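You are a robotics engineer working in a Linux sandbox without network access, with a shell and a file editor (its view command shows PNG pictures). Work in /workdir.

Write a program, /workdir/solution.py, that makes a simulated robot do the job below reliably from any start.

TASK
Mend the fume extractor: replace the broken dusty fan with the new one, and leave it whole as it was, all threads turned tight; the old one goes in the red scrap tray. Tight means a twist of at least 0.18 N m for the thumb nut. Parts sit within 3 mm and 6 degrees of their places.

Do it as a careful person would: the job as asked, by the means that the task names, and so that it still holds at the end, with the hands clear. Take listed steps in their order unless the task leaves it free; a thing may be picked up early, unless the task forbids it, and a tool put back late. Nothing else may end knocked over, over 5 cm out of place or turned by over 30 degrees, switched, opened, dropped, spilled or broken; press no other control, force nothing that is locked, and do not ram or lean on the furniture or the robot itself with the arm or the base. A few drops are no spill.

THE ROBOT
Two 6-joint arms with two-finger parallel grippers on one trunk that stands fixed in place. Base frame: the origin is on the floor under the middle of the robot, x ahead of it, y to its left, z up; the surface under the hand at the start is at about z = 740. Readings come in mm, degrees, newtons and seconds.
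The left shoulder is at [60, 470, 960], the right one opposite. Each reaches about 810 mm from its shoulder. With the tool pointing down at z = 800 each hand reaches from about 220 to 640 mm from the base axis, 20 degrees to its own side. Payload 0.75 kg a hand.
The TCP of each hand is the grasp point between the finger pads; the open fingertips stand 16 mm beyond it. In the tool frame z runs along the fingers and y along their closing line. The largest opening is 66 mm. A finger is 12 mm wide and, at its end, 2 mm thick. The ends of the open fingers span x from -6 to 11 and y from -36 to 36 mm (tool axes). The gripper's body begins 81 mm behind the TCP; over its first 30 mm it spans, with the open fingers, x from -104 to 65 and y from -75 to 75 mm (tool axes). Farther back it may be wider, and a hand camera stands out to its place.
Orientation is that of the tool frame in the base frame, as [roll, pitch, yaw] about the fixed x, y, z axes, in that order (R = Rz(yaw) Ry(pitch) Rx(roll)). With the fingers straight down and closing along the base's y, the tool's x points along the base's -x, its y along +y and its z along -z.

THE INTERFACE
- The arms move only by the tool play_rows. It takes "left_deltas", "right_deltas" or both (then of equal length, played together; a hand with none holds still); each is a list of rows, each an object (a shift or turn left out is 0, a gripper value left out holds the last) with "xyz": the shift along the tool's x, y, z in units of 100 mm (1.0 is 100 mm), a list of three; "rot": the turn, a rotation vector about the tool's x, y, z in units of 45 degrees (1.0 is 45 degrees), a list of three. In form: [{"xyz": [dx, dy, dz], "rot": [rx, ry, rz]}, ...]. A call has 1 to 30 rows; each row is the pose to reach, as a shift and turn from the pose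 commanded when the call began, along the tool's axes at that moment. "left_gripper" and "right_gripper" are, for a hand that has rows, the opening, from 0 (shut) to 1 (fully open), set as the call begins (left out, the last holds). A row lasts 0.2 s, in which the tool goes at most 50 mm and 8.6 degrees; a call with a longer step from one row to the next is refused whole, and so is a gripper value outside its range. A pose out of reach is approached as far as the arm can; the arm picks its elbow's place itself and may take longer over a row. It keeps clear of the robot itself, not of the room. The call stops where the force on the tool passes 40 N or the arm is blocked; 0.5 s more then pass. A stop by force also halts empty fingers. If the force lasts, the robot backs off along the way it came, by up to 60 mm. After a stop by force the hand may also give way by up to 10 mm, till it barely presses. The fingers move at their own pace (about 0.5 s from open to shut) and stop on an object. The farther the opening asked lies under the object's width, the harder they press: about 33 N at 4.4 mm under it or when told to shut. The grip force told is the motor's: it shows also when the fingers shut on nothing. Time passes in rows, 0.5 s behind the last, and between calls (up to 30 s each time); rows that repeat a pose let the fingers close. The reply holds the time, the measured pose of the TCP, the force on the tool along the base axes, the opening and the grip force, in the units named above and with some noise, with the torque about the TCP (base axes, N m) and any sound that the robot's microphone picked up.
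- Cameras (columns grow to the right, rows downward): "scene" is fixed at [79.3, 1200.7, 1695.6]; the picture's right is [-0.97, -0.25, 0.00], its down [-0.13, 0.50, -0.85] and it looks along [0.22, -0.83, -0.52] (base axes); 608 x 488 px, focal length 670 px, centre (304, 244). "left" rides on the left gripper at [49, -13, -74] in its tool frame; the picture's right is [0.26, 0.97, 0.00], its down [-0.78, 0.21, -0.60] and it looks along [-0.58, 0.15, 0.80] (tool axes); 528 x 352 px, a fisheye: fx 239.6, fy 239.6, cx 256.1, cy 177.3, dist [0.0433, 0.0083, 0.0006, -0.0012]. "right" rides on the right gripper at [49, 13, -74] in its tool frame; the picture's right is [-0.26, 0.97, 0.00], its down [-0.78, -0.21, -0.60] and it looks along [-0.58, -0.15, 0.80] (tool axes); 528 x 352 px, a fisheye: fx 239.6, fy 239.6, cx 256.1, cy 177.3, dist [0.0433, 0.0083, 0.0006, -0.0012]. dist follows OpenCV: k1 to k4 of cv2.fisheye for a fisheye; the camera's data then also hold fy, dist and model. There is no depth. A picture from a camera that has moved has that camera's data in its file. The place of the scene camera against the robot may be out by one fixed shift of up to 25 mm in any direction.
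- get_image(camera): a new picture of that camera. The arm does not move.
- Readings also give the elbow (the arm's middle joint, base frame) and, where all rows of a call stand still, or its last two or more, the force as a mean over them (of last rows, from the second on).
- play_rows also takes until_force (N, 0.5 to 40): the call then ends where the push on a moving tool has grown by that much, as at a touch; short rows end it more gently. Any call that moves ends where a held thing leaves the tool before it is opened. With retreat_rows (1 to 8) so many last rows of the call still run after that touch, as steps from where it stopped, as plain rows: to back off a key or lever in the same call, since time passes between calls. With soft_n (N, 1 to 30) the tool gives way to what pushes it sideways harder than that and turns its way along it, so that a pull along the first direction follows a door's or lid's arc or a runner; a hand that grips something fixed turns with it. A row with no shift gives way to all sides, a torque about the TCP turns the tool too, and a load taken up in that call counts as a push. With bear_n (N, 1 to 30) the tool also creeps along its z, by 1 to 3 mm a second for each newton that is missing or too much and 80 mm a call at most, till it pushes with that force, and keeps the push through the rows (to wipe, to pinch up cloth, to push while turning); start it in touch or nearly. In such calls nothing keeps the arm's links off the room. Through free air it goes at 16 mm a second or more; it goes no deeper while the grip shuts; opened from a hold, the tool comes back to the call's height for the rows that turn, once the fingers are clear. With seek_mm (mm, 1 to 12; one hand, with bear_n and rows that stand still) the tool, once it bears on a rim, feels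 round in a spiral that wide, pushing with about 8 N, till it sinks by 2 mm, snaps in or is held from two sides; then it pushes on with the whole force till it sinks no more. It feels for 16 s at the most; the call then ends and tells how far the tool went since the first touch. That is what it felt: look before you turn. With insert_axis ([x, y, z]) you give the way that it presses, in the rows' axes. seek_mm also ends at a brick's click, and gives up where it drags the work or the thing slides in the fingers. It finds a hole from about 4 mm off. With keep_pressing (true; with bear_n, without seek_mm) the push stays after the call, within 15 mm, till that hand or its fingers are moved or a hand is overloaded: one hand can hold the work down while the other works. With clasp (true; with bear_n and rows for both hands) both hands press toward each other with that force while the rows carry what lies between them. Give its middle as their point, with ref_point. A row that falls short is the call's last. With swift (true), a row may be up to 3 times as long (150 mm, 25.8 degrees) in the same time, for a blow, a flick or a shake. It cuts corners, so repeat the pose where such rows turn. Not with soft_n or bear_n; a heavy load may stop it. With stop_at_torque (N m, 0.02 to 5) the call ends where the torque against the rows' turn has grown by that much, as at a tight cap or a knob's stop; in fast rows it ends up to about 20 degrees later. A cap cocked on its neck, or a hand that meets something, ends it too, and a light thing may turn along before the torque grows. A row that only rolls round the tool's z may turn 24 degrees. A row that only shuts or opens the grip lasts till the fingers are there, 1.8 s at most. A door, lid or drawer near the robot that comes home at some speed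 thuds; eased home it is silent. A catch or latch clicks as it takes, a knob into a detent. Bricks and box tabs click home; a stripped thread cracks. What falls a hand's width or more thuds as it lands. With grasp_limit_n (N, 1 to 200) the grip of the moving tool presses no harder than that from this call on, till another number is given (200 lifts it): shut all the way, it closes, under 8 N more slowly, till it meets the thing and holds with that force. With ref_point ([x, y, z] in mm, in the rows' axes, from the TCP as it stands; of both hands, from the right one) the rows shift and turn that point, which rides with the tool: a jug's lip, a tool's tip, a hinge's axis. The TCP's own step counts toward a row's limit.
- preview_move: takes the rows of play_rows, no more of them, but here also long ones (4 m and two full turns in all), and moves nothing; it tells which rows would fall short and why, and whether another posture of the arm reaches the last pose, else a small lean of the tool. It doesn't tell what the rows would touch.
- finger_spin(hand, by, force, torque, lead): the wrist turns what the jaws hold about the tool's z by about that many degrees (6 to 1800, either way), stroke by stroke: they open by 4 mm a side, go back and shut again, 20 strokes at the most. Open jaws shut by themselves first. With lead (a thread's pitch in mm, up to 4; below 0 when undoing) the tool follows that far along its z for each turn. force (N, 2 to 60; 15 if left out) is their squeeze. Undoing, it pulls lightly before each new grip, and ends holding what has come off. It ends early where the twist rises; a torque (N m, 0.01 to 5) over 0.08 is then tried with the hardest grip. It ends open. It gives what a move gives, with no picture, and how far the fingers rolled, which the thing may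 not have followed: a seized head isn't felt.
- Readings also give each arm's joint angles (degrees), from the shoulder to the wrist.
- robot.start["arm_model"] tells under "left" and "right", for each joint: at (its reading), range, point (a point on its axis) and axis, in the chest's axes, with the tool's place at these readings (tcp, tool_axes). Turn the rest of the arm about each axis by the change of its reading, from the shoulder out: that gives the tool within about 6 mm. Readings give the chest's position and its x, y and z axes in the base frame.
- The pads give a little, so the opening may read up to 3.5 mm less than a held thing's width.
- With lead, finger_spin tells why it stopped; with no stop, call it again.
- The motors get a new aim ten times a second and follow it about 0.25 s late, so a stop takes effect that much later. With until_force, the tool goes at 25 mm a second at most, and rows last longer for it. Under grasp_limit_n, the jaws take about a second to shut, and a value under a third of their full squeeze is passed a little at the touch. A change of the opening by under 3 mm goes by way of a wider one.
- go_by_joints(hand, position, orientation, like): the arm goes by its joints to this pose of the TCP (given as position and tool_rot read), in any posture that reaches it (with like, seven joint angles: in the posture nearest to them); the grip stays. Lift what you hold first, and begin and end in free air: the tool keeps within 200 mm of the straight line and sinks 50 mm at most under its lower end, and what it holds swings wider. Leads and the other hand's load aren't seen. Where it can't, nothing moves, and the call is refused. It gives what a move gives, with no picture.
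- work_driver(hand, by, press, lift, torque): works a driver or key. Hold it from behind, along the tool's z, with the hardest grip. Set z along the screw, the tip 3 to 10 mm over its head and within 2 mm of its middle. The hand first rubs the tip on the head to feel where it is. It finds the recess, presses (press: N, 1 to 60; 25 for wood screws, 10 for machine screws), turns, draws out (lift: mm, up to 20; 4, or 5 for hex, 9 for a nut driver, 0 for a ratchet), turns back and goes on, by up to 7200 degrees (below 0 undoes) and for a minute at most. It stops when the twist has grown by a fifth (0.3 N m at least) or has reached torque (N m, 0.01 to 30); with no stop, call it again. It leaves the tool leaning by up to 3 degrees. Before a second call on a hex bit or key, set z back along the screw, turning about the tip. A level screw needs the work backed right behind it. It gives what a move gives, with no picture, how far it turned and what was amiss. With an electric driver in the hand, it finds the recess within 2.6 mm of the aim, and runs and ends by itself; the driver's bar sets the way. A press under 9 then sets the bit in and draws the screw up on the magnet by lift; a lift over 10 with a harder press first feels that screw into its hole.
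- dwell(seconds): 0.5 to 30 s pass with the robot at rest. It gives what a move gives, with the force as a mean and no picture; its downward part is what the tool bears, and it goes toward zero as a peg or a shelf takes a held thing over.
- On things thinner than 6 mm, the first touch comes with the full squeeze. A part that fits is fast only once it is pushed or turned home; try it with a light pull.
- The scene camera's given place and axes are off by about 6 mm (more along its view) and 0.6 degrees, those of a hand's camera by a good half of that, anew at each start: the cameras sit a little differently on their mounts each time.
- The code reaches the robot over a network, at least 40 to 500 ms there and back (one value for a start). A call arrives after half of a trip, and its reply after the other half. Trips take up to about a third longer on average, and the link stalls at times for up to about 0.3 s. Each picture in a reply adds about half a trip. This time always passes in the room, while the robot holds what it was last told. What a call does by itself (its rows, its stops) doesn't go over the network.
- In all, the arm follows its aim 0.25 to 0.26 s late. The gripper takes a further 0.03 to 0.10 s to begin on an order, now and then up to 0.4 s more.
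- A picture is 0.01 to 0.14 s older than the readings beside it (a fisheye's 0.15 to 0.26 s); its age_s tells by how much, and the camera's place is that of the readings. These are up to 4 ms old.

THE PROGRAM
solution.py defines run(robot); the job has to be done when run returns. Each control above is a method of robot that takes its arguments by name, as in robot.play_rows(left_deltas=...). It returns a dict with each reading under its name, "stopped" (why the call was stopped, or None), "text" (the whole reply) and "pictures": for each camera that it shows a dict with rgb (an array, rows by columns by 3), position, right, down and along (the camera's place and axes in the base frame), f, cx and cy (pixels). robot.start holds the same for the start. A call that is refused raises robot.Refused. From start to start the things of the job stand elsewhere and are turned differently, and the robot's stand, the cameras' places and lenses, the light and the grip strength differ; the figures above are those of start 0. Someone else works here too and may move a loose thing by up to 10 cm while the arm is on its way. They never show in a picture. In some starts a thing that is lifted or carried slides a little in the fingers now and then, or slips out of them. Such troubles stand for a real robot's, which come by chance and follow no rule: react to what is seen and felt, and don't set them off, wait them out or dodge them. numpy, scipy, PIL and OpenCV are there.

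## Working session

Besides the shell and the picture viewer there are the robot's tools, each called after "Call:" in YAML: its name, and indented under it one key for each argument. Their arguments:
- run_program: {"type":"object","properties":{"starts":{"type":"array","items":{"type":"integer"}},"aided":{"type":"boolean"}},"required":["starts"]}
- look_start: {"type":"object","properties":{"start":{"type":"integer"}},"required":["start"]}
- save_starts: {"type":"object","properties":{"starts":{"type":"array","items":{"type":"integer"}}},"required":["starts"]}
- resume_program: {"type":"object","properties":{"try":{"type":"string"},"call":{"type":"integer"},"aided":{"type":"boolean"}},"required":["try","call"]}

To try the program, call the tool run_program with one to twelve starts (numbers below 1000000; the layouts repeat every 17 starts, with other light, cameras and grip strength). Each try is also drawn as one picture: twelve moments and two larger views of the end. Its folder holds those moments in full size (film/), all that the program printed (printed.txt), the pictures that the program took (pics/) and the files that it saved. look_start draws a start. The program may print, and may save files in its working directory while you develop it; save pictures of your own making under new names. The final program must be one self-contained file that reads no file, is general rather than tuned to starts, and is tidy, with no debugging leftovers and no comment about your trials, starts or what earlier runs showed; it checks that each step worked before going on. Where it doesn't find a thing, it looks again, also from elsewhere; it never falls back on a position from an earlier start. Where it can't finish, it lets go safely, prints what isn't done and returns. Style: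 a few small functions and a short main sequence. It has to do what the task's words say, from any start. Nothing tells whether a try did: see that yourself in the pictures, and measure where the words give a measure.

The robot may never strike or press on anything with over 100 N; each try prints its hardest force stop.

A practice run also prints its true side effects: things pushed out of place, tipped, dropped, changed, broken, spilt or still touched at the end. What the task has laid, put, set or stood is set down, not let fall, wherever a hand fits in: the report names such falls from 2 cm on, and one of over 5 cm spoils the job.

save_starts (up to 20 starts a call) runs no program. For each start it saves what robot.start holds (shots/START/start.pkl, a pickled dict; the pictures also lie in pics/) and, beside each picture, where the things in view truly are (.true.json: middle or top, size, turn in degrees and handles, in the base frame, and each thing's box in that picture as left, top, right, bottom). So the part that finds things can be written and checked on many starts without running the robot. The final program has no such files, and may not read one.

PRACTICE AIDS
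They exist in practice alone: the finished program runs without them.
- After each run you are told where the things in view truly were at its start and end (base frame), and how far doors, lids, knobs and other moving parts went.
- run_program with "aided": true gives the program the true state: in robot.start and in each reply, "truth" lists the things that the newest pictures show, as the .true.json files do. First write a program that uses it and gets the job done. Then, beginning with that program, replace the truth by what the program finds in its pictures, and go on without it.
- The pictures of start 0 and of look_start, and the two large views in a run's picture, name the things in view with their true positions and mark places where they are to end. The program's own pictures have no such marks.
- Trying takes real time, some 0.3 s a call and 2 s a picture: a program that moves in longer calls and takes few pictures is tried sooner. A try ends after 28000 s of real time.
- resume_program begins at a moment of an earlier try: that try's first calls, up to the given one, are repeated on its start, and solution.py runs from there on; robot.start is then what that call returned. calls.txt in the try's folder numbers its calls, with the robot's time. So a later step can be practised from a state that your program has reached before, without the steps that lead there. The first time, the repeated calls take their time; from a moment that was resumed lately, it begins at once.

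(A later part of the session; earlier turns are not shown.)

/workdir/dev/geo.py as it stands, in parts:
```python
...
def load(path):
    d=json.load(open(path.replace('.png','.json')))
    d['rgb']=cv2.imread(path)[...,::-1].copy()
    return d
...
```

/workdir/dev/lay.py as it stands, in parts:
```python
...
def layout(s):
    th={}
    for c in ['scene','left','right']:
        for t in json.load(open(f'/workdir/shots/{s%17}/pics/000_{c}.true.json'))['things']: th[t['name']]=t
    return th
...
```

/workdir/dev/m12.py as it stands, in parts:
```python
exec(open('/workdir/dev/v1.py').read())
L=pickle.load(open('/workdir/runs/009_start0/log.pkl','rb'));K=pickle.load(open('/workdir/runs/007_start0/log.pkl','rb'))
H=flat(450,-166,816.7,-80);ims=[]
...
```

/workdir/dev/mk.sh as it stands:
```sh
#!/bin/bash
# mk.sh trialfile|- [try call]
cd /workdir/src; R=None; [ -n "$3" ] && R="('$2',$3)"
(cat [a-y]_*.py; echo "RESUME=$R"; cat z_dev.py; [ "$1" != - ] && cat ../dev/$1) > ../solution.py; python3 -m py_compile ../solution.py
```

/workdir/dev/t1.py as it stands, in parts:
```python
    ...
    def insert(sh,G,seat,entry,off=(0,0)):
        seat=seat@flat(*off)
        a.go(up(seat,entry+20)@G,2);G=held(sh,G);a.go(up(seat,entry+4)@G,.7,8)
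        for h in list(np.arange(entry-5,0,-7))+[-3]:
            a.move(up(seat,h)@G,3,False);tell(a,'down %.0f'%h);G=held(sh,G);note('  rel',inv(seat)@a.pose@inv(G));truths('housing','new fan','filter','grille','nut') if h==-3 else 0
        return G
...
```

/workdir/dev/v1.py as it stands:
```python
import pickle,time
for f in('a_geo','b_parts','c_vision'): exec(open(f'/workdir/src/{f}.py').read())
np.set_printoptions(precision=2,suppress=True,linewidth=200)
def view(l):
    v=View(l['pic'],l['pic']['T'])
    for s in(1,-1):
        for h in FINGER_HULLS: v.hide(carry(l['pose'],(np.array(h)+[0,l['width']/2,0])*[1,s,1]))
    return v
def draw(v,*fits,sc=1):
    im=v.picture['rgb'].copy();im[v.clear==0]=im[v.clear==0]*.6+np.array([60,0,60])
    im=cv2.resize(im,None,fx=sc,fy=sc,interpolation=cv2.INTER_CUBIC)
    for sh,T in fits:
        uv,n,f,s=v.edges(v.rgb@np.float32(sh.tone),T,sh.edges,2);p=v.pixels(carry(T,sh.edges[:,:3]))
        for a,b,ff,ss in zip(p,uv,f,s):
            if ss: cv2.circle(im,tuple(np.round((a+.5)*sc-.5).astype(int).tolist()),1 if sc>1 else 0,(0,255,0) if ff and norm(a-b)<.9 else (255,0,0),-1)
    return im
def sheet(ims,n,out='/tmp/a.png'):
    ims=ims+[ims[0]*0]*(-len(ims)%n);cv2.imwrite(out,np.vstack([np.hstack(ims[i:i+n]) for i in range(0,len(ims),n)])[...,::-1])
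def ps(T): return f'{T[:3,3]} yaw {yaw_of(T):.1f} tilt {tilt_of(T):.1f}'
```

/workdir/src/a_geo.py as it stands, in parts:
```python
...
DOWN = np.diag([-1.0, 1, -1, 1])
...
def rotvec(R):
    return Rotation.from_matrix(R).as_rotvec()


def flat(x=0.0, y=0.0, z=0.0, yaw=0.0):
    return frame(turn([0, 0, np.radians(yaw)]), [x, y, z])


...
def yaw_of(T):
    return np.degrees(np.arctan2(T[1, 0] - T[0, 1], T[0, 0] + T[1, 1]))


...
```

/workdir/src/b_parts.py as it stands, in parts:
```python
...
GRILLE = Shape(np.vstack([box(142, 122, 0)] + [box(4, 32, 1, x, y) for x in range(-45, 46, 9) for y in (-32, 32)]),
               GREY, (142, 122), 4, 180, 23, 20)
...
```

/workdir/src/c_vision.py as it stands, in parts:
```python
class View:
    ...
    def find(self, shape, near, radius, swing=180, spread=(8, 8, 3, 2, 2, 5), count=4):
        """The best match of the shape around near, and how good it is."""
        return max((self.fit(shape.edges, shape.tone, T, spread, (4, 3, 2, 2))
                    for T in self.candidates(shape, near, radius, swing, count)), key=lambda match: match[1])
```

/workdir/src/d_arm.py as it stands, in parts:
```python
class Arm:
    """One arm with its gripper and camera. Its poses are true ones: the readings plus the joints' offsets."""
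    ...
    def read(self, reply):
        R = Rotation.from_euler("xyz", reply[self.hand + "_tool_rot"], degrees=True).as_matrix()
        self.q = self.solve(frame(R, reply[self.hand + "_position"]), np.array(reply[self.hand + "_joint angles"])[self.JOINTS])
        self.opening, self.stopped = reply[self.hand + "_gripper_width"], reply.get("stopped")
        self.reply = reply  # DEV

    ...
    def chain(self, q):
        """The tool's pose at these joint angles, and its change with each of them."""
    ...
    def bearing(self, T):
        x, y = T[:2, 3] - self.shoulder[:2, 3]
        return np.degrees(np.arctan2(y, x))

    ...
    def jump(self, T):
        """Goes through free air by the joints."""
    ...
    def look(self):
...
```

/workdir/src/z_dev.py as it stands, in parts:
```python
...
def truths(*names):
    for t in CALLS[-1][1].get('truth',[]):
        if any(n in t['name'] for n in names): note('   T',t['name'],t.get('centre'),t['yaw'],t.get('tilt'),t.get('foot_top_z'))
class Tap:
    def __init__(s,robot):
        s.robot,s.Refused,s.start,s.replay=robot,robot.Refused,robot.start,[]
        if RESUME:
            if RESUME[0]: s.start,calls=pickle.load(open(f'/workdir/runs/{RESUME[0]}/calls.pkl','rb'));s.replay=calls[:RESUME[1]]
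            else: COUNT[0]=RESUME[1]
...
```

View /tmp/a.png

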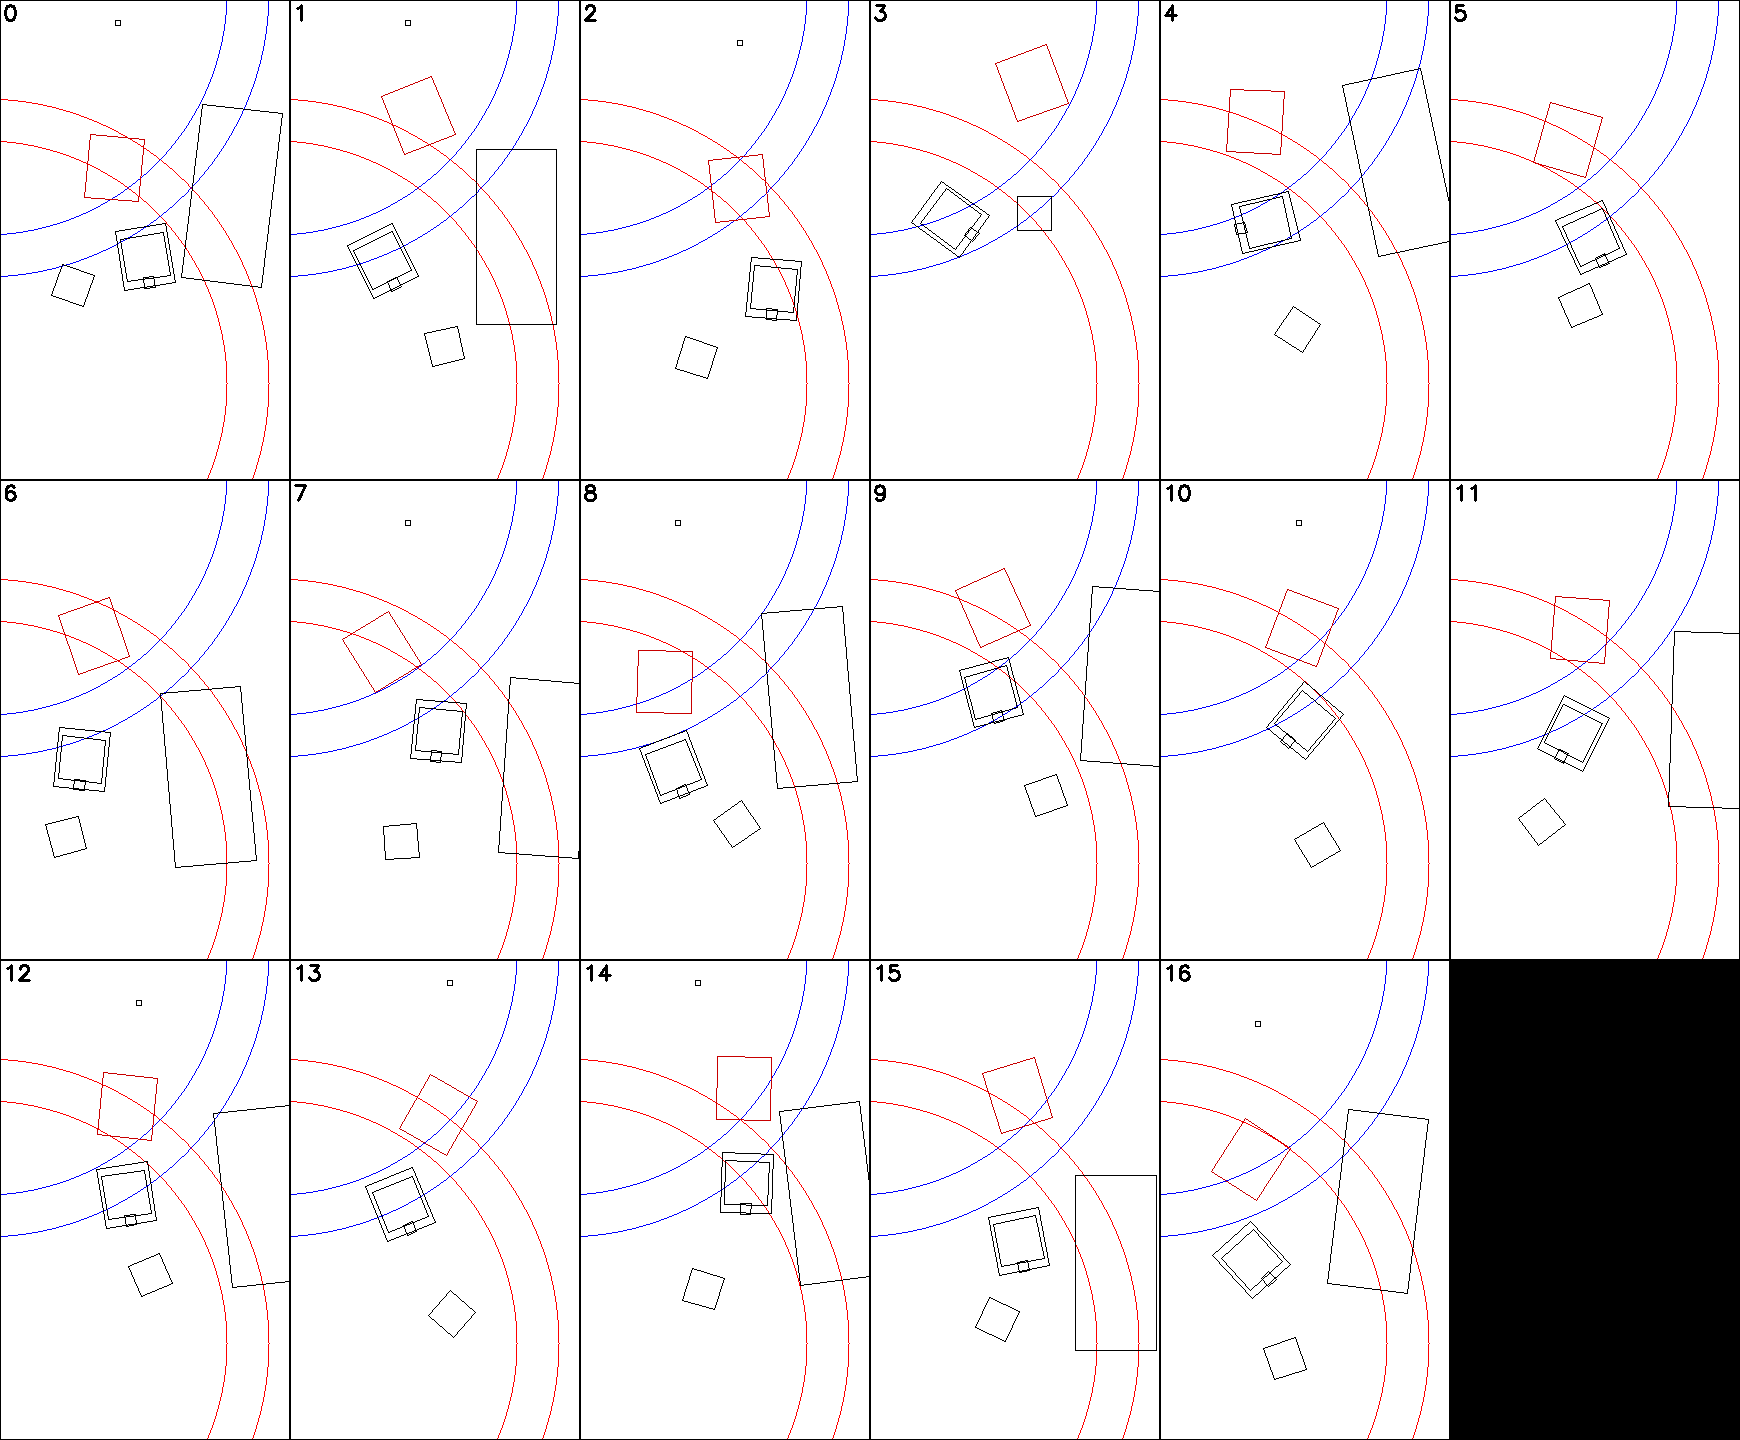

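```bash
cd /workdir; cat > dev/t4.py <<'E'
def trial(robot):
    R,L=Arm(robot,'right'),Arm(robot,'left')
    L.jump(flat(280,420,1050)@DOWN)
    for x,y in((330,-80),(270,-260),(440,-240),(440,-470),(280,-520)):
        R.jump(flat(x,y,1050)@DOWN);R.look()
    hs=[t for r in [robot.start]+[c[1] for c in CALLS] for t in r.get('truth',[]) if t['name']=='extractor housing']
    W=flat(*hs[-1]['centre'][:2],821.5,hs[-1]['yaw']);b=R.bearing(W)
    for r,s,z,yaw in((-20,0,110,0),(-50,-30,70,-35),(-10,30,70,35),(-15,0,55,75)):
        R.jump(flat(*W[:3,3],b)@flat(r,s,z,yaw)@DOWN);R.look()
    truths('housing','new fan','tray')
    R.jump(flat(280,-420,1050)@DOWN)
    for x,y in((330,80),(270,260)):
        L.jump(flat(x,y,1050)@DOWN);L.look()
E
dev/mk.sh t4.py
```

```text
(no output)
```

Call:
run_program:
  starts: [17,18,19,20,21,22,23,24,25]
  aided: true

```text
start 17: the program ran to its end; ended at 24 s after 24 calls; force stops 0; side effects: none; picture: runs/013_start17/film.png
truly, at the start (base frame, mm): extractor housing middle [449.0, -167.0, 789.0], turned -81.0 degrees; new fan middle [275.0, -235.0, 758.0], turned 161.0 degrees; carbon filter middle [449.0, -167.0, 805.0], turned -81.0 degrees; extractor grille middle [449.0, -167.0, 828.0], turned -81.0 degrees; thumb nut middle [439.0, -105.0, 829.0], turned -81.0 degrees; thumb nut middle [458.0, -228.0, 829.0], turned -81.0 degrees; scrap top [375.0, 46.0, 744.0], turned -95.0 degrees; red scrap tray middle [375.0, 46.0, 755.0], turned -95.0 degrees; leaflet middle [657.0, -20.0, 873.0], turned -97.0 degrees
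truly, at the end (base frame, mm): extractor housing middle [449.0, -167.0, 789.0], turned -81.0 degrees; new fan middle [275.0, -235.0, 758.0], turned 161.0 degrees; carbon filter middle [449.0, -167.0, 805.0], turned -81.0 degrees; extractor grille middle [449.0, -167.0, 828.0], turned -81.0 degrees; thumb nut middle [439.0, -105.0, 829.0], turned -81.0 degrees; thumb nut middle [458.0, -228.0, 829.0], turned -81.0 degrees; scrap top [375.0, 46.0, 744.0], turned -95.0 degrees; green plug middle [384.0, 396.0, 746.0], turned -90.0 degrees; red scrap tray middle [375.0, 46.0, 755.0], turned -95.0 degrees; yellow plug middle [384.0, 510.0, 746.0], turned -90.0 degrees

start 18: the program ran to its end; ended at 23 s after 24 calls; force stops 0; side effects: none; picture: runs/013_start18/film.png
truly, at the start (base frame, mm): extractor housing middle [323.0, -176.0, 789.0], turned -64.0 degrees; new fan middle [471.0, -381.0, 758.0], turned 13.0 degrees; carbon filter middle [323.0, -176.0, 805.0], turned -64.0 degrees; extractor grille middle [323.0, -176.0, 828.0], turned -64.0 degrees; thumb nut middle [296.0, -120.0, 829.0], turned -64.0 degrees; thumb nut middle [350.0, -232.0, 829.0], turned -64.0 degrees; scrap top [408.0, 173.0, 744.0], turned -68.0 degrees; red scrap tray middle [408.0, 173.0, 755.0], turned -68.0 degrees; leaflet middle [643.0, -118.0, 873.0], turned -90.0 degrees
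truly, at the end (base frame, mm): extractor housing middle [323.0, -176.0, 789.0], turned -64.0 degrees; new fan middle [471.0, -381.0, 758.0], turned 13.0 degrees; carbon filter middle [323.0, -176.0, 805.0], turned -64.0 degrees; extractor grille middle [323.0, -176.0, 828.0], turned -64.0 degrees; thumb nut middle [296.0, -120.0, 829.0], turned -64.0 degrees; thumb nut middle [350.0, -232.0, 829.0], turned -64.0 degrees; scrap top [408.0, 173.0, 744.0], turned -68.0 degrees; red scrap tray middle [408.0, 173.0, 755.0], turned -68.0 degrees; green plug middle [384.0, 396.0, 746.0], turned -90.0 degrees; yellow plug middle [384.0, 510.0, 746.0], turned -90.0 degrees

start 19: the program ran to its end; ended at 24 s after 24 calls; force stops 0; side effects: none; picture: runs/013_start19/film.png
truly, at the start (base frame, mm): extractor housing middle [565.0, -243.0, 789.0], turned -95.0 degrees; new fan middle [379.0, -409.0, 758.0], turned 162.0 degrees; carbon filter middle [565.0, -243.0, 805.0], turned -95.0 degrees; extractor grille middle [565.0, -243.0, 828.0], turned -95.0 degrees; thumb nut middle [570.0, -181.0, 829.0], turned -95.0 degrees; thumb nut middle [560.0, -305.0, 829.0], turned -95.0 degrees; scrap top [482.0, -3.0, 744.0], turned -85.0 degrees; red scrap tray middle [482.0, -3.0, 755.0], turned -85.0 degrees
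truly, at the end (base frame, mm): extractor housing middle [565.0, -243.0, 789.0], turned -95.0 degrees; new fan middle [379.0, -409.0, 758.0], turned 162.0 degrees; carbon filter middle [565.0, -243.0, 805.0], turned -95.0 degrees; extractor grille middle [565.0, -243.0, 828.0], turned -95.0 degrees; thumb nut middle [570.0, -181.0, 829.0], turned -95.0 degrees; thumb nut middle [560.0, -305.0, 829.0], turned -95.0 degrees; scrap top [482.0, -3.0, 744.0], turned -85.0 degrees; green plug middle [484.0, 346.0, 746.0], turned -90.0 degrees; red scrap tray middle [482.0, -3.0, 755.0], turned -85.0 degrees

start 20: the program ran to its end; ended at 28 s after 24 calls; force stops 0; side effects: none; picture: runs/013_start20/film.png
truly, at the start (base frame, mm): extractor housing middle [294.0, -76.0, 789.0], turned -36.0 degrees; new fan middle [495.0, -61.0, 758.0], turned 90.0 degrees; carbon filter middle [294.0, -76.0, 805.0], turned -36.0 degrees; extractor grille middle [294.0, -76.0, 828.0], turned -36.0 degrees; thumb nut middle [244.0, -39.0, 829.0], turned -36.0 degrees; thumb nut middle [344.0, -113.0, 829.0], turned -36.0 degrees; scrap top [489.0, 250.0, 744.0], turned -70.0 degrees; red scrap tray middle [489.0, 250.0, 755.0], turned -70.0 degrees; leaflet middle [713.0, 46.0, 873.0], turned -88.0 degrees; green plug middle [384.0, 496.0, 746.0], turned -90.0 degrees
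truly, at the end (base frame, mm): extractor housing middle [294.0, -76.0, 789.0], turned -36.0 degrees; new fan middle [495.0, -61.0, 758.0], turned 90.0 degrees; carbon filter middle [294.0, -76.0, 805.0], turned -36.0 degrees; extractor grille middle [294.0, -76.0, 828.0], turned -36.0 degrees; thumb nut middle [244.0, -39.0, 829.0], turned -36.0 degrees; thumb nut middle [344.0, -113.0, 829.0], turned -36.0 degrees; scrap top [489.0, 250.0, 744.0], turned -70.0 degrees; red scrap tray middle [489.0, 250.0, 755.0], turned -70.0 degrees; green plug middle [384.0, 496.0, 746.0], turned -90.0 degrees

start 21: the program ran to its end; ended at 27 s after 24 calls; force stops 0; side effects: none; picture: runs/013_start21/film.png
truly, at the start (base frame, mm): extractor housing middle [354.0, -84.0, 789.0], turned -167.0 degrees; new fan middle [431.0, -341.0, 758.0], turned -123.0 degrees; carbon filter middle [354.0, -84.0, 805.0], turned -167.0 degrees; extractor grille middle [354.0, -84.0, 828.0], turned -167.0 degrees; thumb nut middle [415.0, -70.0, 829.0], turned -167.0 degrees; thumb nut middle [294.0, -98.0, 829.0], turned -167.0 degrees; scrap top [329.0, 158.0, 744.0], turned -93.0 degrees; red scrap tray middle [329.0, 158.0, 755.0], turned -93.0 degrees; leaflet middle [675.0, 59.0, 873.0], turned -78.0 degrees
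truly, at the end (base frame, mm): extractor housing middle [354.0, -84.0, 789.0], turned -167.0 degrees; new fan middle [431.0, -341.0, 758.0], turned -123.0 degrees; carbon filter middle [354.0, -84.0, 805.0], turned -167.0 degrees; extractor grille middle [354.0, -84.0, 828.0], turned -167.0 degrees; thumb nut middle [415.0, -70.0, 829.0], turned -167.0 degrees; thumb nut middle [294.0, -98.0, 829.0], turned -167.0 degrees; scrap top [329.0, 158.0, 744.0], turned -93.0 degrees; red scrap tray middle [329.0, 158.0, 755.0], turned -93.0 degrees; green plug middle [384.0, 496.0, 746.0], turned -90.0 degrees

start 22: the program ran to its end; ended at 25 s after 24 calls; force stops 0; side effects: none; picture: runs/013_start22/film.png
truly, at the start (base frame, mm): extractor housing middle [439.0, -120.0, 789.0], turned -66.0 degrees; new fan middle [412.0, -284.0, 758.0], turned -67.0 degrees; carbon filter middle [439.0, -120.0, 805.0], turned -66.0 degrees; extractor grille middle [439.0, -120.0, 828.0], turned -66.0 degrees; thumb nut middle [414.0, -63.0, 829.0], turned -66.0 degrees; thumb nut middle [465.0, -177.0, 829.0], turned -66.0 degrees; scrap top [384.0, 115.0, 744.0], turned -106.0 degrees; red scrap tray middle [384.0, 115.0, 755.0], turned -106.0 degrees; green plug middle [434.0, 346.0, 746.0], turned -90.0 degrees; yellow plug middle [434.0, 460.0, 746.0], turned -90.0 degrees
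truly, at the end (base frame, mm): extractor housing middle [439.0, -120.0, 789.0], turned -66.0 degrees; new fan middle [412.0, -284.0, 758.0], turned -67.0 degrees; carbon filter middle [439.0, -120.0, 805.0], turned -66.0 degrees; extractor grille middle [439.0, -120.0, 828.0], turned -66.0 degrees; thumb nut middle [414.0, -63.0, 829.0], turned -66.0 degrees; thumb nut middle [465.0, -177.0, 829.0], turned -66.0 degrees; scrap top [384.0, 115.0, 744.0], turned -106.0 degrees; green plug middle [434.0, 346.0, 746.0], turned -90.0 degrees; red scrap tray middle [384.0, 115.0, 755.0], turned -106.0 degrees; yellow plug middle [434.0, 460.0, 746.0], turned -90.0 degrees

start 23: the program ran to its end; ended at 26 s after 24 calls; force stops 0; side effects: none; picture: runs/013_start23/film.png
truly, at the start (base frame, mm): extractor housing middle [297.0, -221.0, 789.0], turned -96.0 degrees; new fan middle [259.0, -406.0, 758.0], turned -165.0 degrees; carbon filter middle [297.0, -221.0, 805.0], turned -96.0 degrees; extractor grille middle [297.0, -221.0, 828.0], turned -96.0 degrees; thumb nut middle [303.0, -159.0, 829.0], turned -96.0 degrees; thumb nut middle [290.0, -283.0, 829.0], turned -96.0 degrees; scrap top [326.0, 75.0, 744.0], turned -71.0 degrees; red scrap tray middle [326.0, 75.0, 755.0], turned -71.0 degrees; leaflet middle [600.0, -263.0, 873.0], turned -85.0 degrees
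truly, at the end (base frame, mm): extractor housing middle [297.0, -221.0, 789.0], turned -96.0 degrees; new fan middle [259.0, -406.0, 758.0], turned -165.0 degrees; carbon filter middle [297.0, -221.0, 805.0], turned -96.0 degrees; extractor grille middle [297.0, -221.0, 828.0], turned -96.0 degrees; thumb nut middle [303.0, -159.0, 829.0], turned -96.0 degrees; thumb nut middle [290.0, -283.0, 829.0], turned -96.0 degrees; scrap top [326.0, 75.0, 744.0], turned -71.0 degrees; green plug middle [384.0, 346.0, 746.0], turned -90.0 degrees; red scrap tray middle [326.0, 75.0, 755.0], turned -71.0 degrees; yellow plug middle [384.0, 460.0, 746.0], turned -90.0 degrees; leaflet middle [600.0, -263.0, 873.0], turned -85.0 degrees

start 24: the program ran to its end; ended at 27 s after 24 calls; force stops 0; side effects: none; picture: runs/013_start24/film.png
truly, at the start (base frame, mm): extractor housing middle [457.0, -153.0, 789.0], turned -95.0 degrees; new fan middle [367.0, -418.0, 758.0], turned 4.0 degrees; carbon filter middle [457.0, -153.0, 805.0], turned -95.0 degrees; extractor grille middle [457.0, -153.0, 828.0], turned -95.0 degrees; thumb nut middle [462.0, -91.0, 829.0], turned -95.0 degrees; thumb nut middle [451.0, -214.0, 829.0], turned -95.0 degrees; scrap top [320.0, 37.0, 744.0], turned -58.0 degrees; red scrap tray middle [320.0, 37.0, 755.0], turned -58.0 degrees; green plug middle [384.0, 346.0, 746.0], turned -90.0 degrees; leaflet middle [711.0, -241.0, 873.0], turned -94.0 degrees; safety goggles middle [730.0, -617.0, 777.0], turned -105.0 degrees; yellow plug middle [384.0, 460.0, 746.0], turned -90.0 degrees
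truly, at the end (base frame, mm): extractor housing middle [457.0, -153.0, 789.0], turned -95.0 degrees; new fan middle [367.0, -418.0, 758.0], turned 4.0 degrees; carbon filter middle [457.0, -153.0, 805.0], turned -95.0 degrees; extractor grille middle [457.0, -153.0, 828.0], turned -95.0 degrees; thumb nut middle [462.0, -91.0, 829.0], turned -95.0 degrees; thumb nut middle [451.0, -214.0, 829.0], turned -95.0 degrees; scrap top [320.0, 37.0, 744.0], turned -58.0 degrees; green plug middle [384.0, 346.0, 746.0], turned -90.0 degrees; yellow plug middle [384.0, 460.0, 746.0], turned -90.0 degrees; red scrap tray middle [320.0, 37.0, 755.0], turned -58.0 degrees

start 25: the program ran to its end; ended at 28 s after 24 calls; force stops 0; side effects: none; picture: runs/013_start25/film.png
truly, at the start (base frame, mm): extractor housing middle [324.0, -239.0, 789.0], turned -69.0 degrees; new fan middle [477.0, -376.0, 758.0], turned -55.0 degrees; carbon filter middle [324.0, -239.0, 805.0], turned -69.0 degrees; extractor grille middle [324.0, -239.0, 828.0], turned -69.0 degrees; thumb nut middle [302.0, -182.0, 829.0], turned -69.0 degrees; thumb nut middle [347.0, -297.0, 829.0], turned -69.0 degrees; scrap top [303.0, -35.0, 744.0], turned -91.0 degrees; red scrap tray middle [303.0, -35.0, 755.0], turned -91.0 degrees; leaflet middle [651.0, -72.0, 873.0], turned -85.0 degrees
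truly, at the end (base frame, mm): extractor housing middle [324.0, -239.0, 789.0], turned -69.0 degrees; new fan middle [477.0, -376.0, 758.0], turned -55.0 degrees; carbon filter middle [324.0, -239.0, 805.0], turned -69.0 degrees; extractor grille middle [324.0, -239.0, 828.0], turned -69.0 degrees; thumb nut middle [302.0, -182.0, 829.0], turned -69.0 degrees; thumb nut middle [347.0, -297.0, 829.0], turned -69.0 degrees; scrap top [303.0, -35.0, 744.0], turned -91.0 degrees; green plug middle [334.0, 346.0, 746.0], turned -90.0 degrees; yellow plug middle [334.0, 460.0, 746.0], turned -90.0 degrees; red scrap tray middle [303.0, -35.0, 755.0], turned -91.0 degrees
```

Call:
run_program:
  starts: [26,27,28,29,30,31,32,33]
  aided: true

```text
start 26: the program ran to its end; ended at 22 s after 24 calls; force stops 0; side effects: none; picture: runs/014_start26/film.png
truly, at the start (base frame, mm): extractor housing middle [391.0, -60.0, 789.0], turned -75.0 degrees; new fan middle [522.0, -307.0, 758.0], turned -161.0 degrees; carbon filter middle [391.0, -60.0, 805.0], turned -75.0 degrees; extractor grille middle [391.0, -60.0, 828.0], turned -75.0 degrees; thumb nut middle [375.0, 0.0, 829.0], turned -75.0 degrees; thumb nut middle [407.0, -120.0, 829.0], turned -75.0 degrees; scrap top [395.0, 143.0, 744.0], turned -66.0 degrees; red scrap tray middle [395.0, 143.0, 755.0], turned -66.0 degrees; leaflet middle [716.0, -21.0, 873.0], turned -94.0 degrees; green plug middle [434.0, 446.0, 746.0], turned -90.0 degrees
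truly, at the end (base frame, mm): extractor housing middle [391.0, -60.0, 789.0], turned -75.0 degrees; new fan middle [522.0, -307.0, 758.0], turned -161.0 degrees; carbon filter middle [391.0, -60.0, 805.0], turned -75.0 degrees; extractor grille middle [391.0, -60.0, 828.0], turned -75.0 degrees; thumb nut middle [375.0, 0.0, 829.0], turned -75.0 degrees; thumb nut middle [407.0, -120.0, 829.0], turned -75.0 degrees; scrap top [395.0, 143.0, 744.0], turned -66.0 degrees; red scrap tray middle [395.0, 143.0, 755.0], turned -66.0 degrees; green plug middle [434.0, 446.0, 746.0], turned -90.0 degrees

start 27: the program ran to its end; ended at 23 s after 24 calls; force stops 0; side effects: none; picture: runs/014_start27/film.png
truly, at the start (base frame, mm): extractor housing middle [448.0, -128.0, 789.0], turned -130.0 degrees; new fan middle [478.0, -426.0, 758.0], turned -59.0 degrees; carbon filter middle [448.0, -128.0, 805.0], turned -130.0 degrees; extractor grille middle [448.0, -128.0, 828.0], turned -130.0 degrees; thumb nut middle [487.0, -81.0, 829.0], turned -130.0 degrees; thumb nut middle [408.0, -176.0, 829.0], turned -130.0 degrees; scrap top [441.0, 95.0, 744.0], turned -111.0 degrees; red scrap tray middle [441.0, 95.0, 755.0], turned -111.0 degrees; green plug middle [434.0, 346.0, 746.0], turned -90.0 degrees
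truly, at the end (base frame, mm): extractor housing middle [448.0, -128.0, 789.0], turned -130.0 degrees; new fan middle [478.0, -426.0, 758.0], turned -59.0 degrees; carbon filter middle [448.0, -128.0, 805.0], turned -130.0 degrees; extractor grille middle [448.0, -128.0, 828.0], turned -130.0 degrees; thumb nut middle [487.0, -81.0, 829.0], turned -130.0 degrees; thumb nut middle [408.0, -176.0, 829.0], turned -130.0 degrees; scrap top [441.0, 95.0, 744.0], turned -111.0 degrees; green plug middle [434.0, 346.0, 746.0], turned -90.0 degrees; red scrap tray middle [441.0, 95.0, 755.0], turned -111.0 degrees; yellow plug middle [434.0, 460.0, 746.0], turned -90.0 degrees

start 28: the program ran to its end; ended at 25 s after 24 calls; force stops 0; side effects: none; picture: runs/014_start28/film.png
truly, at the start (base frame, mm): extractor housing middle [396.0, -158.0, 789.0], turned -117.0 degrees; new fan middle [320.0, -370.0, 758.0], turned -52.0 degrees; carbon filter middle [396.0, -158.0, 805.0], turned -117.0 degrees; extractor grille middle [396.0, -158.0, 828.0], turned -117.0 degrees; thumb nut middle [424.0, -103.0, 829.0], turned -117.0 degrees; thumb nut middle [369.0, -213.0, 829.0], turned -117.0 degrees; scrap top [412.0, 91.0, 744.0], turned -95.0 degrees; red scrap tray middle [412.0, 91.0, 755.0], turned -95.0 degrees; green plug middle [434.0, 346.0, 746.0], turned -90.0 degrees; leaflet middle [729.0, -126.0, 873.0], turned -92.0 degrees
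truly, at the end (base frame, mm): extractor housing middle [396.0, -158.0, 789.0], turned -117.0 degrees; new fan middle [320.0, -370.0, 758.0], turned -52.0 degrees; carbon filter middle [396.0, -158.0, 805.0], turned -117.0 degrees; extractor grille middle [396.0, -158.0, 828.0], turned -117.0 degrees; thumb nut middle [424.0, -103.0, 829.0], turned -117.0 degrees; thumb nut middle [369.0, -213.0, 829.0], turned -117.0 degrees; scrap top [412.0, 91.0, 744.0], turned -95.0 degrees; green plug middle [434.0, 346.0, 746.0], turned -90.0 degrees; red scrap tray middle [412.0, 91.0, 755.0], turned -95.0 degrees; yellow plug middle [434.0, 460.0, 746.0], turned -90.0 degrees

start 29: the program ran to its end; ended at 22 s after 24 calls; force stops 0; side effects: none; picture: runs/014_start29/film.png
truly, at the start (base frame, mm): extractor housing middle [404.0, -114.0, 789.0], turned -81.0 degrees; new fan middle [461.0, -306.0, 758.0], turned 113.0 degrees; carbon filter middle [404.0, -114.0, 805.0], turned -81.0 degrees; extractor grille middle [404.0, -114.0, 828.0], turned -81.0 degrees; thumb nut middle [394.0, -52.0, 829.0], turned -81.0 degrees; thumb nut middle [414.0, -175.0, 829.0], turned -81.0 degrees; scrap top [406.0, 99.0, 744.0], turned -96.0 degrees; red scrap tray middle [406.0, 99.0, 755.0], turned -96.0 degrees; green plug middle [434.0, 346.0, 746.0], turned -90.0 degrees; leaflet middle [731.0, -117.0, 873.0], turned -84.0 degrees
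truly, at the end (base frame, mm): extractor housing middle [404.0, -114.0, 789.0], turned -81.0 degrees; new fan middle [461.0, -306.0, 758.0], turned 113.0 degrees; carbon filter middle [404.0, -114.0, 805.0], turned -81.0 degrees; extractor grille middle [404.0, -114.0, 828.0], turned -81.0 degrees; thumb nut middle [394.0, -52.0, 829.0], turned -81.0 degrees; thumb nut middle [414.0, -175.0, 829.0], turned -81.0 degrees; scrap top [406.0, 99.0, 744.0], turned -96.0 degrees; green plug middle [434.0, 346.0, 746.0], turned -90.0 degrees; red scrap tray middle [406.0, 99.0, 755.0], turned -96.0 degrees; yellow plug middle [434.0, 460.0, 746.0], turned -90.0 degrees

start 30: the program ran to its end; ended at 32 s after 24 calls; force stops 0; side effects: none; picture: runs/014_start30/film.png
truly, at the start (base frame, mm): extractor housing middle [365.0, -137.0, 789.0], turned -68.0 degrees; new fan middle [488.0, -399.0, 758.0], turned -41.0 degrees; carbon filter middle [365.0, -137.0, 805.0], turned -68.0 degrees; extractor grille middle [365.0, -137.0, 828.0], turned -68.0 degrees; thumb nut middle [341.0, -79.0, 829.0], turned -68.0 degrees; thumb nut middle [388.0, -194.0, 829.0], turned -68.0 degrees; scrap top [456.0, 78.0, 744.0], turned -120.0 degrees; red scrap tray middle [456.0, 78.0, 755.0], turned -120.0 degrees; green plug middle [484.0, 396.0, 746.0], turned -90.0 degrees
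truly, at the end (base frame, mm): extractor housing middle [365.0, -137.0, 789.0], turned -68.0 degrees; new fan middle [488.0, -399.0, 758.0], turned -41.0 degrees; carbon filter middle [365.0, -137.0, 805.0], turned -68.0 degrees; extractor grille middle [365.0, -137.0, 828.0], turned -68.0 degrees; thumb nut middle [341.0, -79.0, 829.0], turned -68.0 degrees; thumb nut middle [388.0, -194.0, 829.0], turned -68.0 degrees; scrap top [456.0, 78.0, 744.0], turned -120.0 degrees; green plug middle [484.0, 396.0, 746.0], turned -90.0 degrees; red scrap tray middle [456.0, 78.0, 755.0], turned -120.0 degrees

start 31: the program ran to its end; ended at 25 s after 24 calls; force stops 0; side effects: none; picture: runs/014_start31/film.png
truly, at the start (base frame, mm): extractor housing middle [500.0, -86.0, 789.0], turned -92.0 degrees; new fan middle [397.0, -340.0, 758.0], turned 73.0 degrees; carbon filter middle [500.0, -86.0, 805.0], turned -92.0 degrees; extractor grille middle [500.0, -86.0, 828.0], turned -92.0 degrees; thumb nut middle [502.0, -24.0, 829.0], turned -92.0 degrees; thumb nut middle [498.0, -148.0, 829.0], turned -92.0 degrees; scrap top [493.0, 142.0, 744.0], turned -91.0 degrees; red scrap tray middle [493.0, 142.0, 755.0], turned -91.0 degrees; green plug middle [384.0, 396.0, 746.0], turned -90.0 degrees; leaflet middle [700.0, -110.0, 873.0], turned -83.0 degrees
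truly, at the end (base frame, mm): extractor housing middle [500.0, -86.0, 789.0], turned -92.0 degrees; new fan middle [397.0, -340.0, 758.0], turned 73.0 degrees; extractor grille middle [500.0, -86.0, 828.0], turned -92.0 degrees; scrap top [493.0, 142.0, 744.0], turned -91.0 degrees; green plug middle [384.0, 396.0, 746.0], turned -90.0 degrees; red scrap tray middle [493.0, 142.0, 755.0], turned -91.0 degrees; yellow plug middle [384.0, 510.0, 746.0], turned -90.0 degrees

start 32: the program ran to its end; ended at 23 s after 24 calls; force stops 0; side effects: none; picture: runs/014_start32/film.png
truly, at the start (base frame, mm): extractor housing middle [457.0, -225.0, 789.0], turned -79.0 degrees; new fan middle [406.0, -412.0, 758.0], turned -25.0 degrees; carbon filter middle [457.0, -225.0, 805.0], turned -79.0 degrees; extractor grille middle [457.0, -225.0, 828.0], turned -79.0 degrees; thumb nut middle [445.0, -164.0, 829.0], turned -79.0 degrees; thumb nut middle [468.0, -286.0, 829.0], turned -79.0 degrees; scrap top [455.0, 125.0, 744.0], turned -73.0 degrees; leaflet middle [690.0, -277.0, 873.0], turned -90.0 degrees; red scrap tray middle [455.0, 125.0, 755.0], turned -73.0 degrees
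truly, at the end (base frame, mm): extractor housing middle [457.0, -225.0, 789.0], turned -79.0 degrees; new fan middle [406.0, -412.0, 758.0], turned -25.0 degrees; carbon filter middle [457.0, -225.0, 805.0], turned -79.0 degrees; extractor grille middle [457.0, -225.0, 828.0], turned -79.0 degrees; thumb nut middle [445.0, -164.0, 829.0], turned -79.0 degrees; thumb nut middle [468.0, -286.0, 829.0], turned -79.0 degrees; scrap top [455.0, 125.0, 744.0], turned -73.0 degrees; red scrap tray middle [455.0, 125.0, 755.0], turned -73.0 degrees; green plug middle [484.0, 346.0, 746.0], turned -90.0 degrees

start 33: the program ran to its end; ended at 31 s after 24 calls; force stops 0; side effects: none; picture: runs/014_start33/film.png
truly, at the start (base frame, mm): extractor housing middle [320.0, -270.0, 789.0], turned -48.0 degrees; new fan middle [400.0, -507.0, 758.0], turned -71.0 degrees; carbon filter middle [320.0, -270.0, 805.0], turned -48.0 degrees; extractor grille middle [320.0, -270.0, 828.0], turned -48.0 degrees; thumb nut middle [278.0, -224.0, 829.0], turned -48.0 degrees; thumb nut middle [361.0, -316.0, 829.0], turned -48.0 degrees; scrap top [318.0, -29.0, 744.0], turned 57.0 degrees; yellow plug middle [334.0, 410.0, 746.0], turned -90.0 degrees; wiring chart middle [644.0, 590.0, 906.0], turned -90.0 degrees; green plug middle [334.0, 296.0, 746.0], turned -90.0 degrees
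truly, at the end (base frame, mm): extractor housing middle [320.0, -270.0, 789.0], turned -48.0 degrees; new fan middle [400.0, -507.0, 758.0], turned -71.0 degrees; carbon filter middle [320.0, -270.0, 805.0], turned -48.0 degrees; extractor grille middle [320.0, -270.0, 828.0], turned -48.0 degrees; thumb nut middle [278.0, -224.0, 829.0], turned -48.0 degrees; thumb nut middle [361.0, -316.0, 829.0], turned -48.0 degrees; scrap top [318.0, -29.0, 744.0], turned 57.0 degrees; green plug middle [334.0, 296.0, 746.0], turned -90.0 degrees; yellow plug middle [334.0, 410.0, 746.0], turned -90.0 degrees; red scrap tray middle [318.0, -29.0, 755.0], turned 57.0 degrees
```

```bash
cd /workdir; cat > dev/v2.py <<'E'
exec(open('/workdir/dev/v1.py').read());exec(open('/workdir/src/d_arm.py').read())
import glob,sys;sys.path.insert(0,'/workdir/dev');from lay import layout
def note(*a):pass
class Rb:pass
def loadrun(s):
    d=glob.glob(f'/workdir/runs/01[34]_start{s}')[0];r=Rb();r.start,C=pickle.load(open(d+'/calls.pkl','rb'));return r,pickle.load(open(d+'/log.pkl','rb'))
def repose(a,l):
    l=dict(l);l['pose']=a.chain(l['q']+a.offsets)[0];l['pic']=dict(l['pic'],T=l['pose']@a.camera);return view(l)
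E
cat > dev/m13.py <<'E'
exec(open('/workdir/dev/v2.py').read())
OFF={}
for s in range(17,34):
    r,L=loadrun(s);a=Arm(r,'right');th=layout(s);hc=th['extractor housing']['centre'];o=[];best=(None,0);t0=time.time()
    for l in L[:5]:
        v=view(l);T,q=v.find(GRILLE,flat(l['pose'][0,3]+70,l['pose'][1,3],821.5),220,spread=(15,15,15,5,5,5),count=6);o.append('%.2f/%.0f'%(q,norm(T[:2,3]-hc[:2])))
        if q>best[1]:best=(T,q)
    t1=time.time()-t0
    W=flat(*best[0][:2,3],821.5,yaw_of(best[0]));D=[];qs=[]
    for l in L[5:9]:
        v=repose(a,l);T,q=v.find(GRILLE,W,45,12,(15,15,15,5,5,5),6);qs.append(q);D.append((l['q'],inv(l['pose']*0+a.chain(l['q']+a.offsets)[0])@T))
        def f(x):
            o=[x[:6]*.1,(x[8:9]-821.5)*.1]
            for q,T in D:
                E=inv(flat(*x[6:]))@a.chain(q+x[:6])[0]@T;o+=[E[:3,3]*3,np.degrees(rotvec(E[:3,:3]))*6]
            o.append((a.chain(D[0][0]+x[:6])[0]-a.chain(D[0][0])[0])[:3,3]*.2)
            return np.concatenate(o)
        z=least_squares(f,np.r_[a.offsets,W[:3,3],yaw_of(W)],max_nfev=10);a.offsets=z.x[:6];W=flat(*z.x[6:])
    OFF[s]=(a.offsets,W);print(s,o,'%.1fs'%t1,np.array(qs),a.offsets,'cost %.1f'%z.cost,W[:3,3]-[*hc[:2],821.5])
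pickle.dump(OFF,open('/workdir/dev/off.pkl','wb'))
E
python3 dev/m13.py
```

```text
17 ['0.89/13', '0.88/20', '0.89/18', '0.42/76', '0.17/445'] 8.9s [0.8  0.8  0.74 0.85] [-1.49 -0.57  0.08  3.61  0.64 -2.08] cost 12.3 [-0.69  1.11  4.11]
18 ['0.93/14', '0.91/9', '0.27/262', '0.17/433', '0.17/373'] 9.7s [0.87 0.83 0.9  0.9 ] [ 0.9  -0.29  0.23 -1.81  0.65  0.84] cost 74.8 [-4.14 -1.08  0.7 ]
19 ['0.58/56', '0.52/49', '0.90/16', '0.67/50', '0.30/486'] 12.8s [0.88 0.85 0.83 0.86] [-1.73  0.74 -3.15  4.63  2.7   2.  ] cost 69.2 [3.91 3.06 7.65]
20 ['0.95/27', '0.95/28', '0.20/347', '0.20/527', '0.19/414'] 10.5s [0.92 0.88 0.88 0.91] [-0.15  0.91 -1.3   0.32  4.53 -3.96] cost 9.3 [-10.44   4.73   1.87]
21 ['0.95/9', '0.94/5', '0.39/14', '0.17/490', '0.19/407'] 8.8s [0.9  0.89 0.92 0.9 ] [-0.86  0.25  0.16  2.09 -1.08  3.21] cost 3.7 [ 4.27  1.59 -2.61]
22 ['0.94/9', '0.25/50', '0.92/6', '0.17/527', '0.16/480'] 12.0s [0.86 0.81 0.84 0.86] [ 0.24 -0.22  0.48 -0.59  0.08  1.88] cost 5.8 [-2.33 -0.03 -0.75]
23 ['0.91/33', '0.89/33', '0.22/285', '0.29/326', '0.48/330'] 10.4s [0.82 0.82 0.8  0.8 ] [ 2.29  0.25 -0.15 -3.85  4.02  1.81] cost 11.6 [-16.96   1.96   1.53]
24 ['0.86/2', '0.78/21', '0.87/17', '0.42/247', '0.16/515'] 11.6s [0.78 0.78 0.75 0.79] [ 0.39 -0.07  0.03 -1.   -2.22  5.68] cost 9.9 [6.88 0.93 1.4 ]
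25 ['0.93/7', '0.93/4', '0.44/7', '0.15/215', '0.34/68'] 10.3s [0.83 0.82 0.8  0.87] [ 0.   -0.5   0.53 -0.   -1.05  1.24] cost 2.3 [ 1.87 -0.86  0.14]
26 ['0.92/9', '0.93/6', '0.93/3', '0.15/510', '0.15/519'] 9.7s [0.82 0.8  0.76 0.82] [ 0.32  2.72 -7.16 -0.85  4.51 -2.35] cost 490.3 [ 8.39 13.33 11.22]
27 ['0.93/12', '0.53/28', '0.95/10', '0.35/377', '0.20/546'] 11.1s [0.88 0.88 0.89 0.93] [ 0.62  0.34 -2.88 -1.55  4.04 -2.2 ] cost 76.9 [-2.84  2.55 10.3 ]
28 ['0.89/6', '0.89/9', '0.93/4', '0.17/420', '0.18/435'] 10.3s [0.85 0.89 0.88 0.87] [ 0.38  0.05 -0.42 -0.87  0.94  1.92] cost 3.9 [-0.98  0.28  1.27]
29 ['0.91/17', '0.85/28', '0.93/14', '0.17/222', '0.14/473'] 8.9s [0.82 0.76 0.78 0.83] [ 1.16  0.74 -3.91 -2.85  2.62  3.8 ] cost 567.0 [ 5.81  8.88 14.18]
30 ['0.95/8', '0.95/6', '0.81/11', '0.21/415', '0.23/419'] 13.4s [0.91 0.88 0.93 0.93] [-0.37  0.56 -0.25  0.85 -1.22  1.31] cost 16.3 [ 4.45  2.04 -2.98]
31 ['0.86/22', '0.26/183', '0.91/10', '0.17/448', '0.17/550'] 7.9s [0.77 0.8  0.77 0.78] [ 1.09  0.28 -1.24 -3.13 -1.27 -1.22] cost 11.1 [ 8.83 -1.38  2.99]
32 ['0.87/15', '0.85/7', '0.89/13', '0.74/20', '0.30/406'] 9.4s [0.84 0.75 0.77 0.78] [-0.58  0.11 -2.92  1.31  4.91 -1.26] cost 168.7 [-1.82  4.39 11.34]
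33 ['0.92/5', '0.94/4', '0.54/6', '0.30/230', '0.65/32'] 8.5s [0.87 0.8  0.83 0.83] [-0.06  0.18 -0.29  0.1  -0.63  1.24] cost 12.6 [3.29 0.36 0.39]
```

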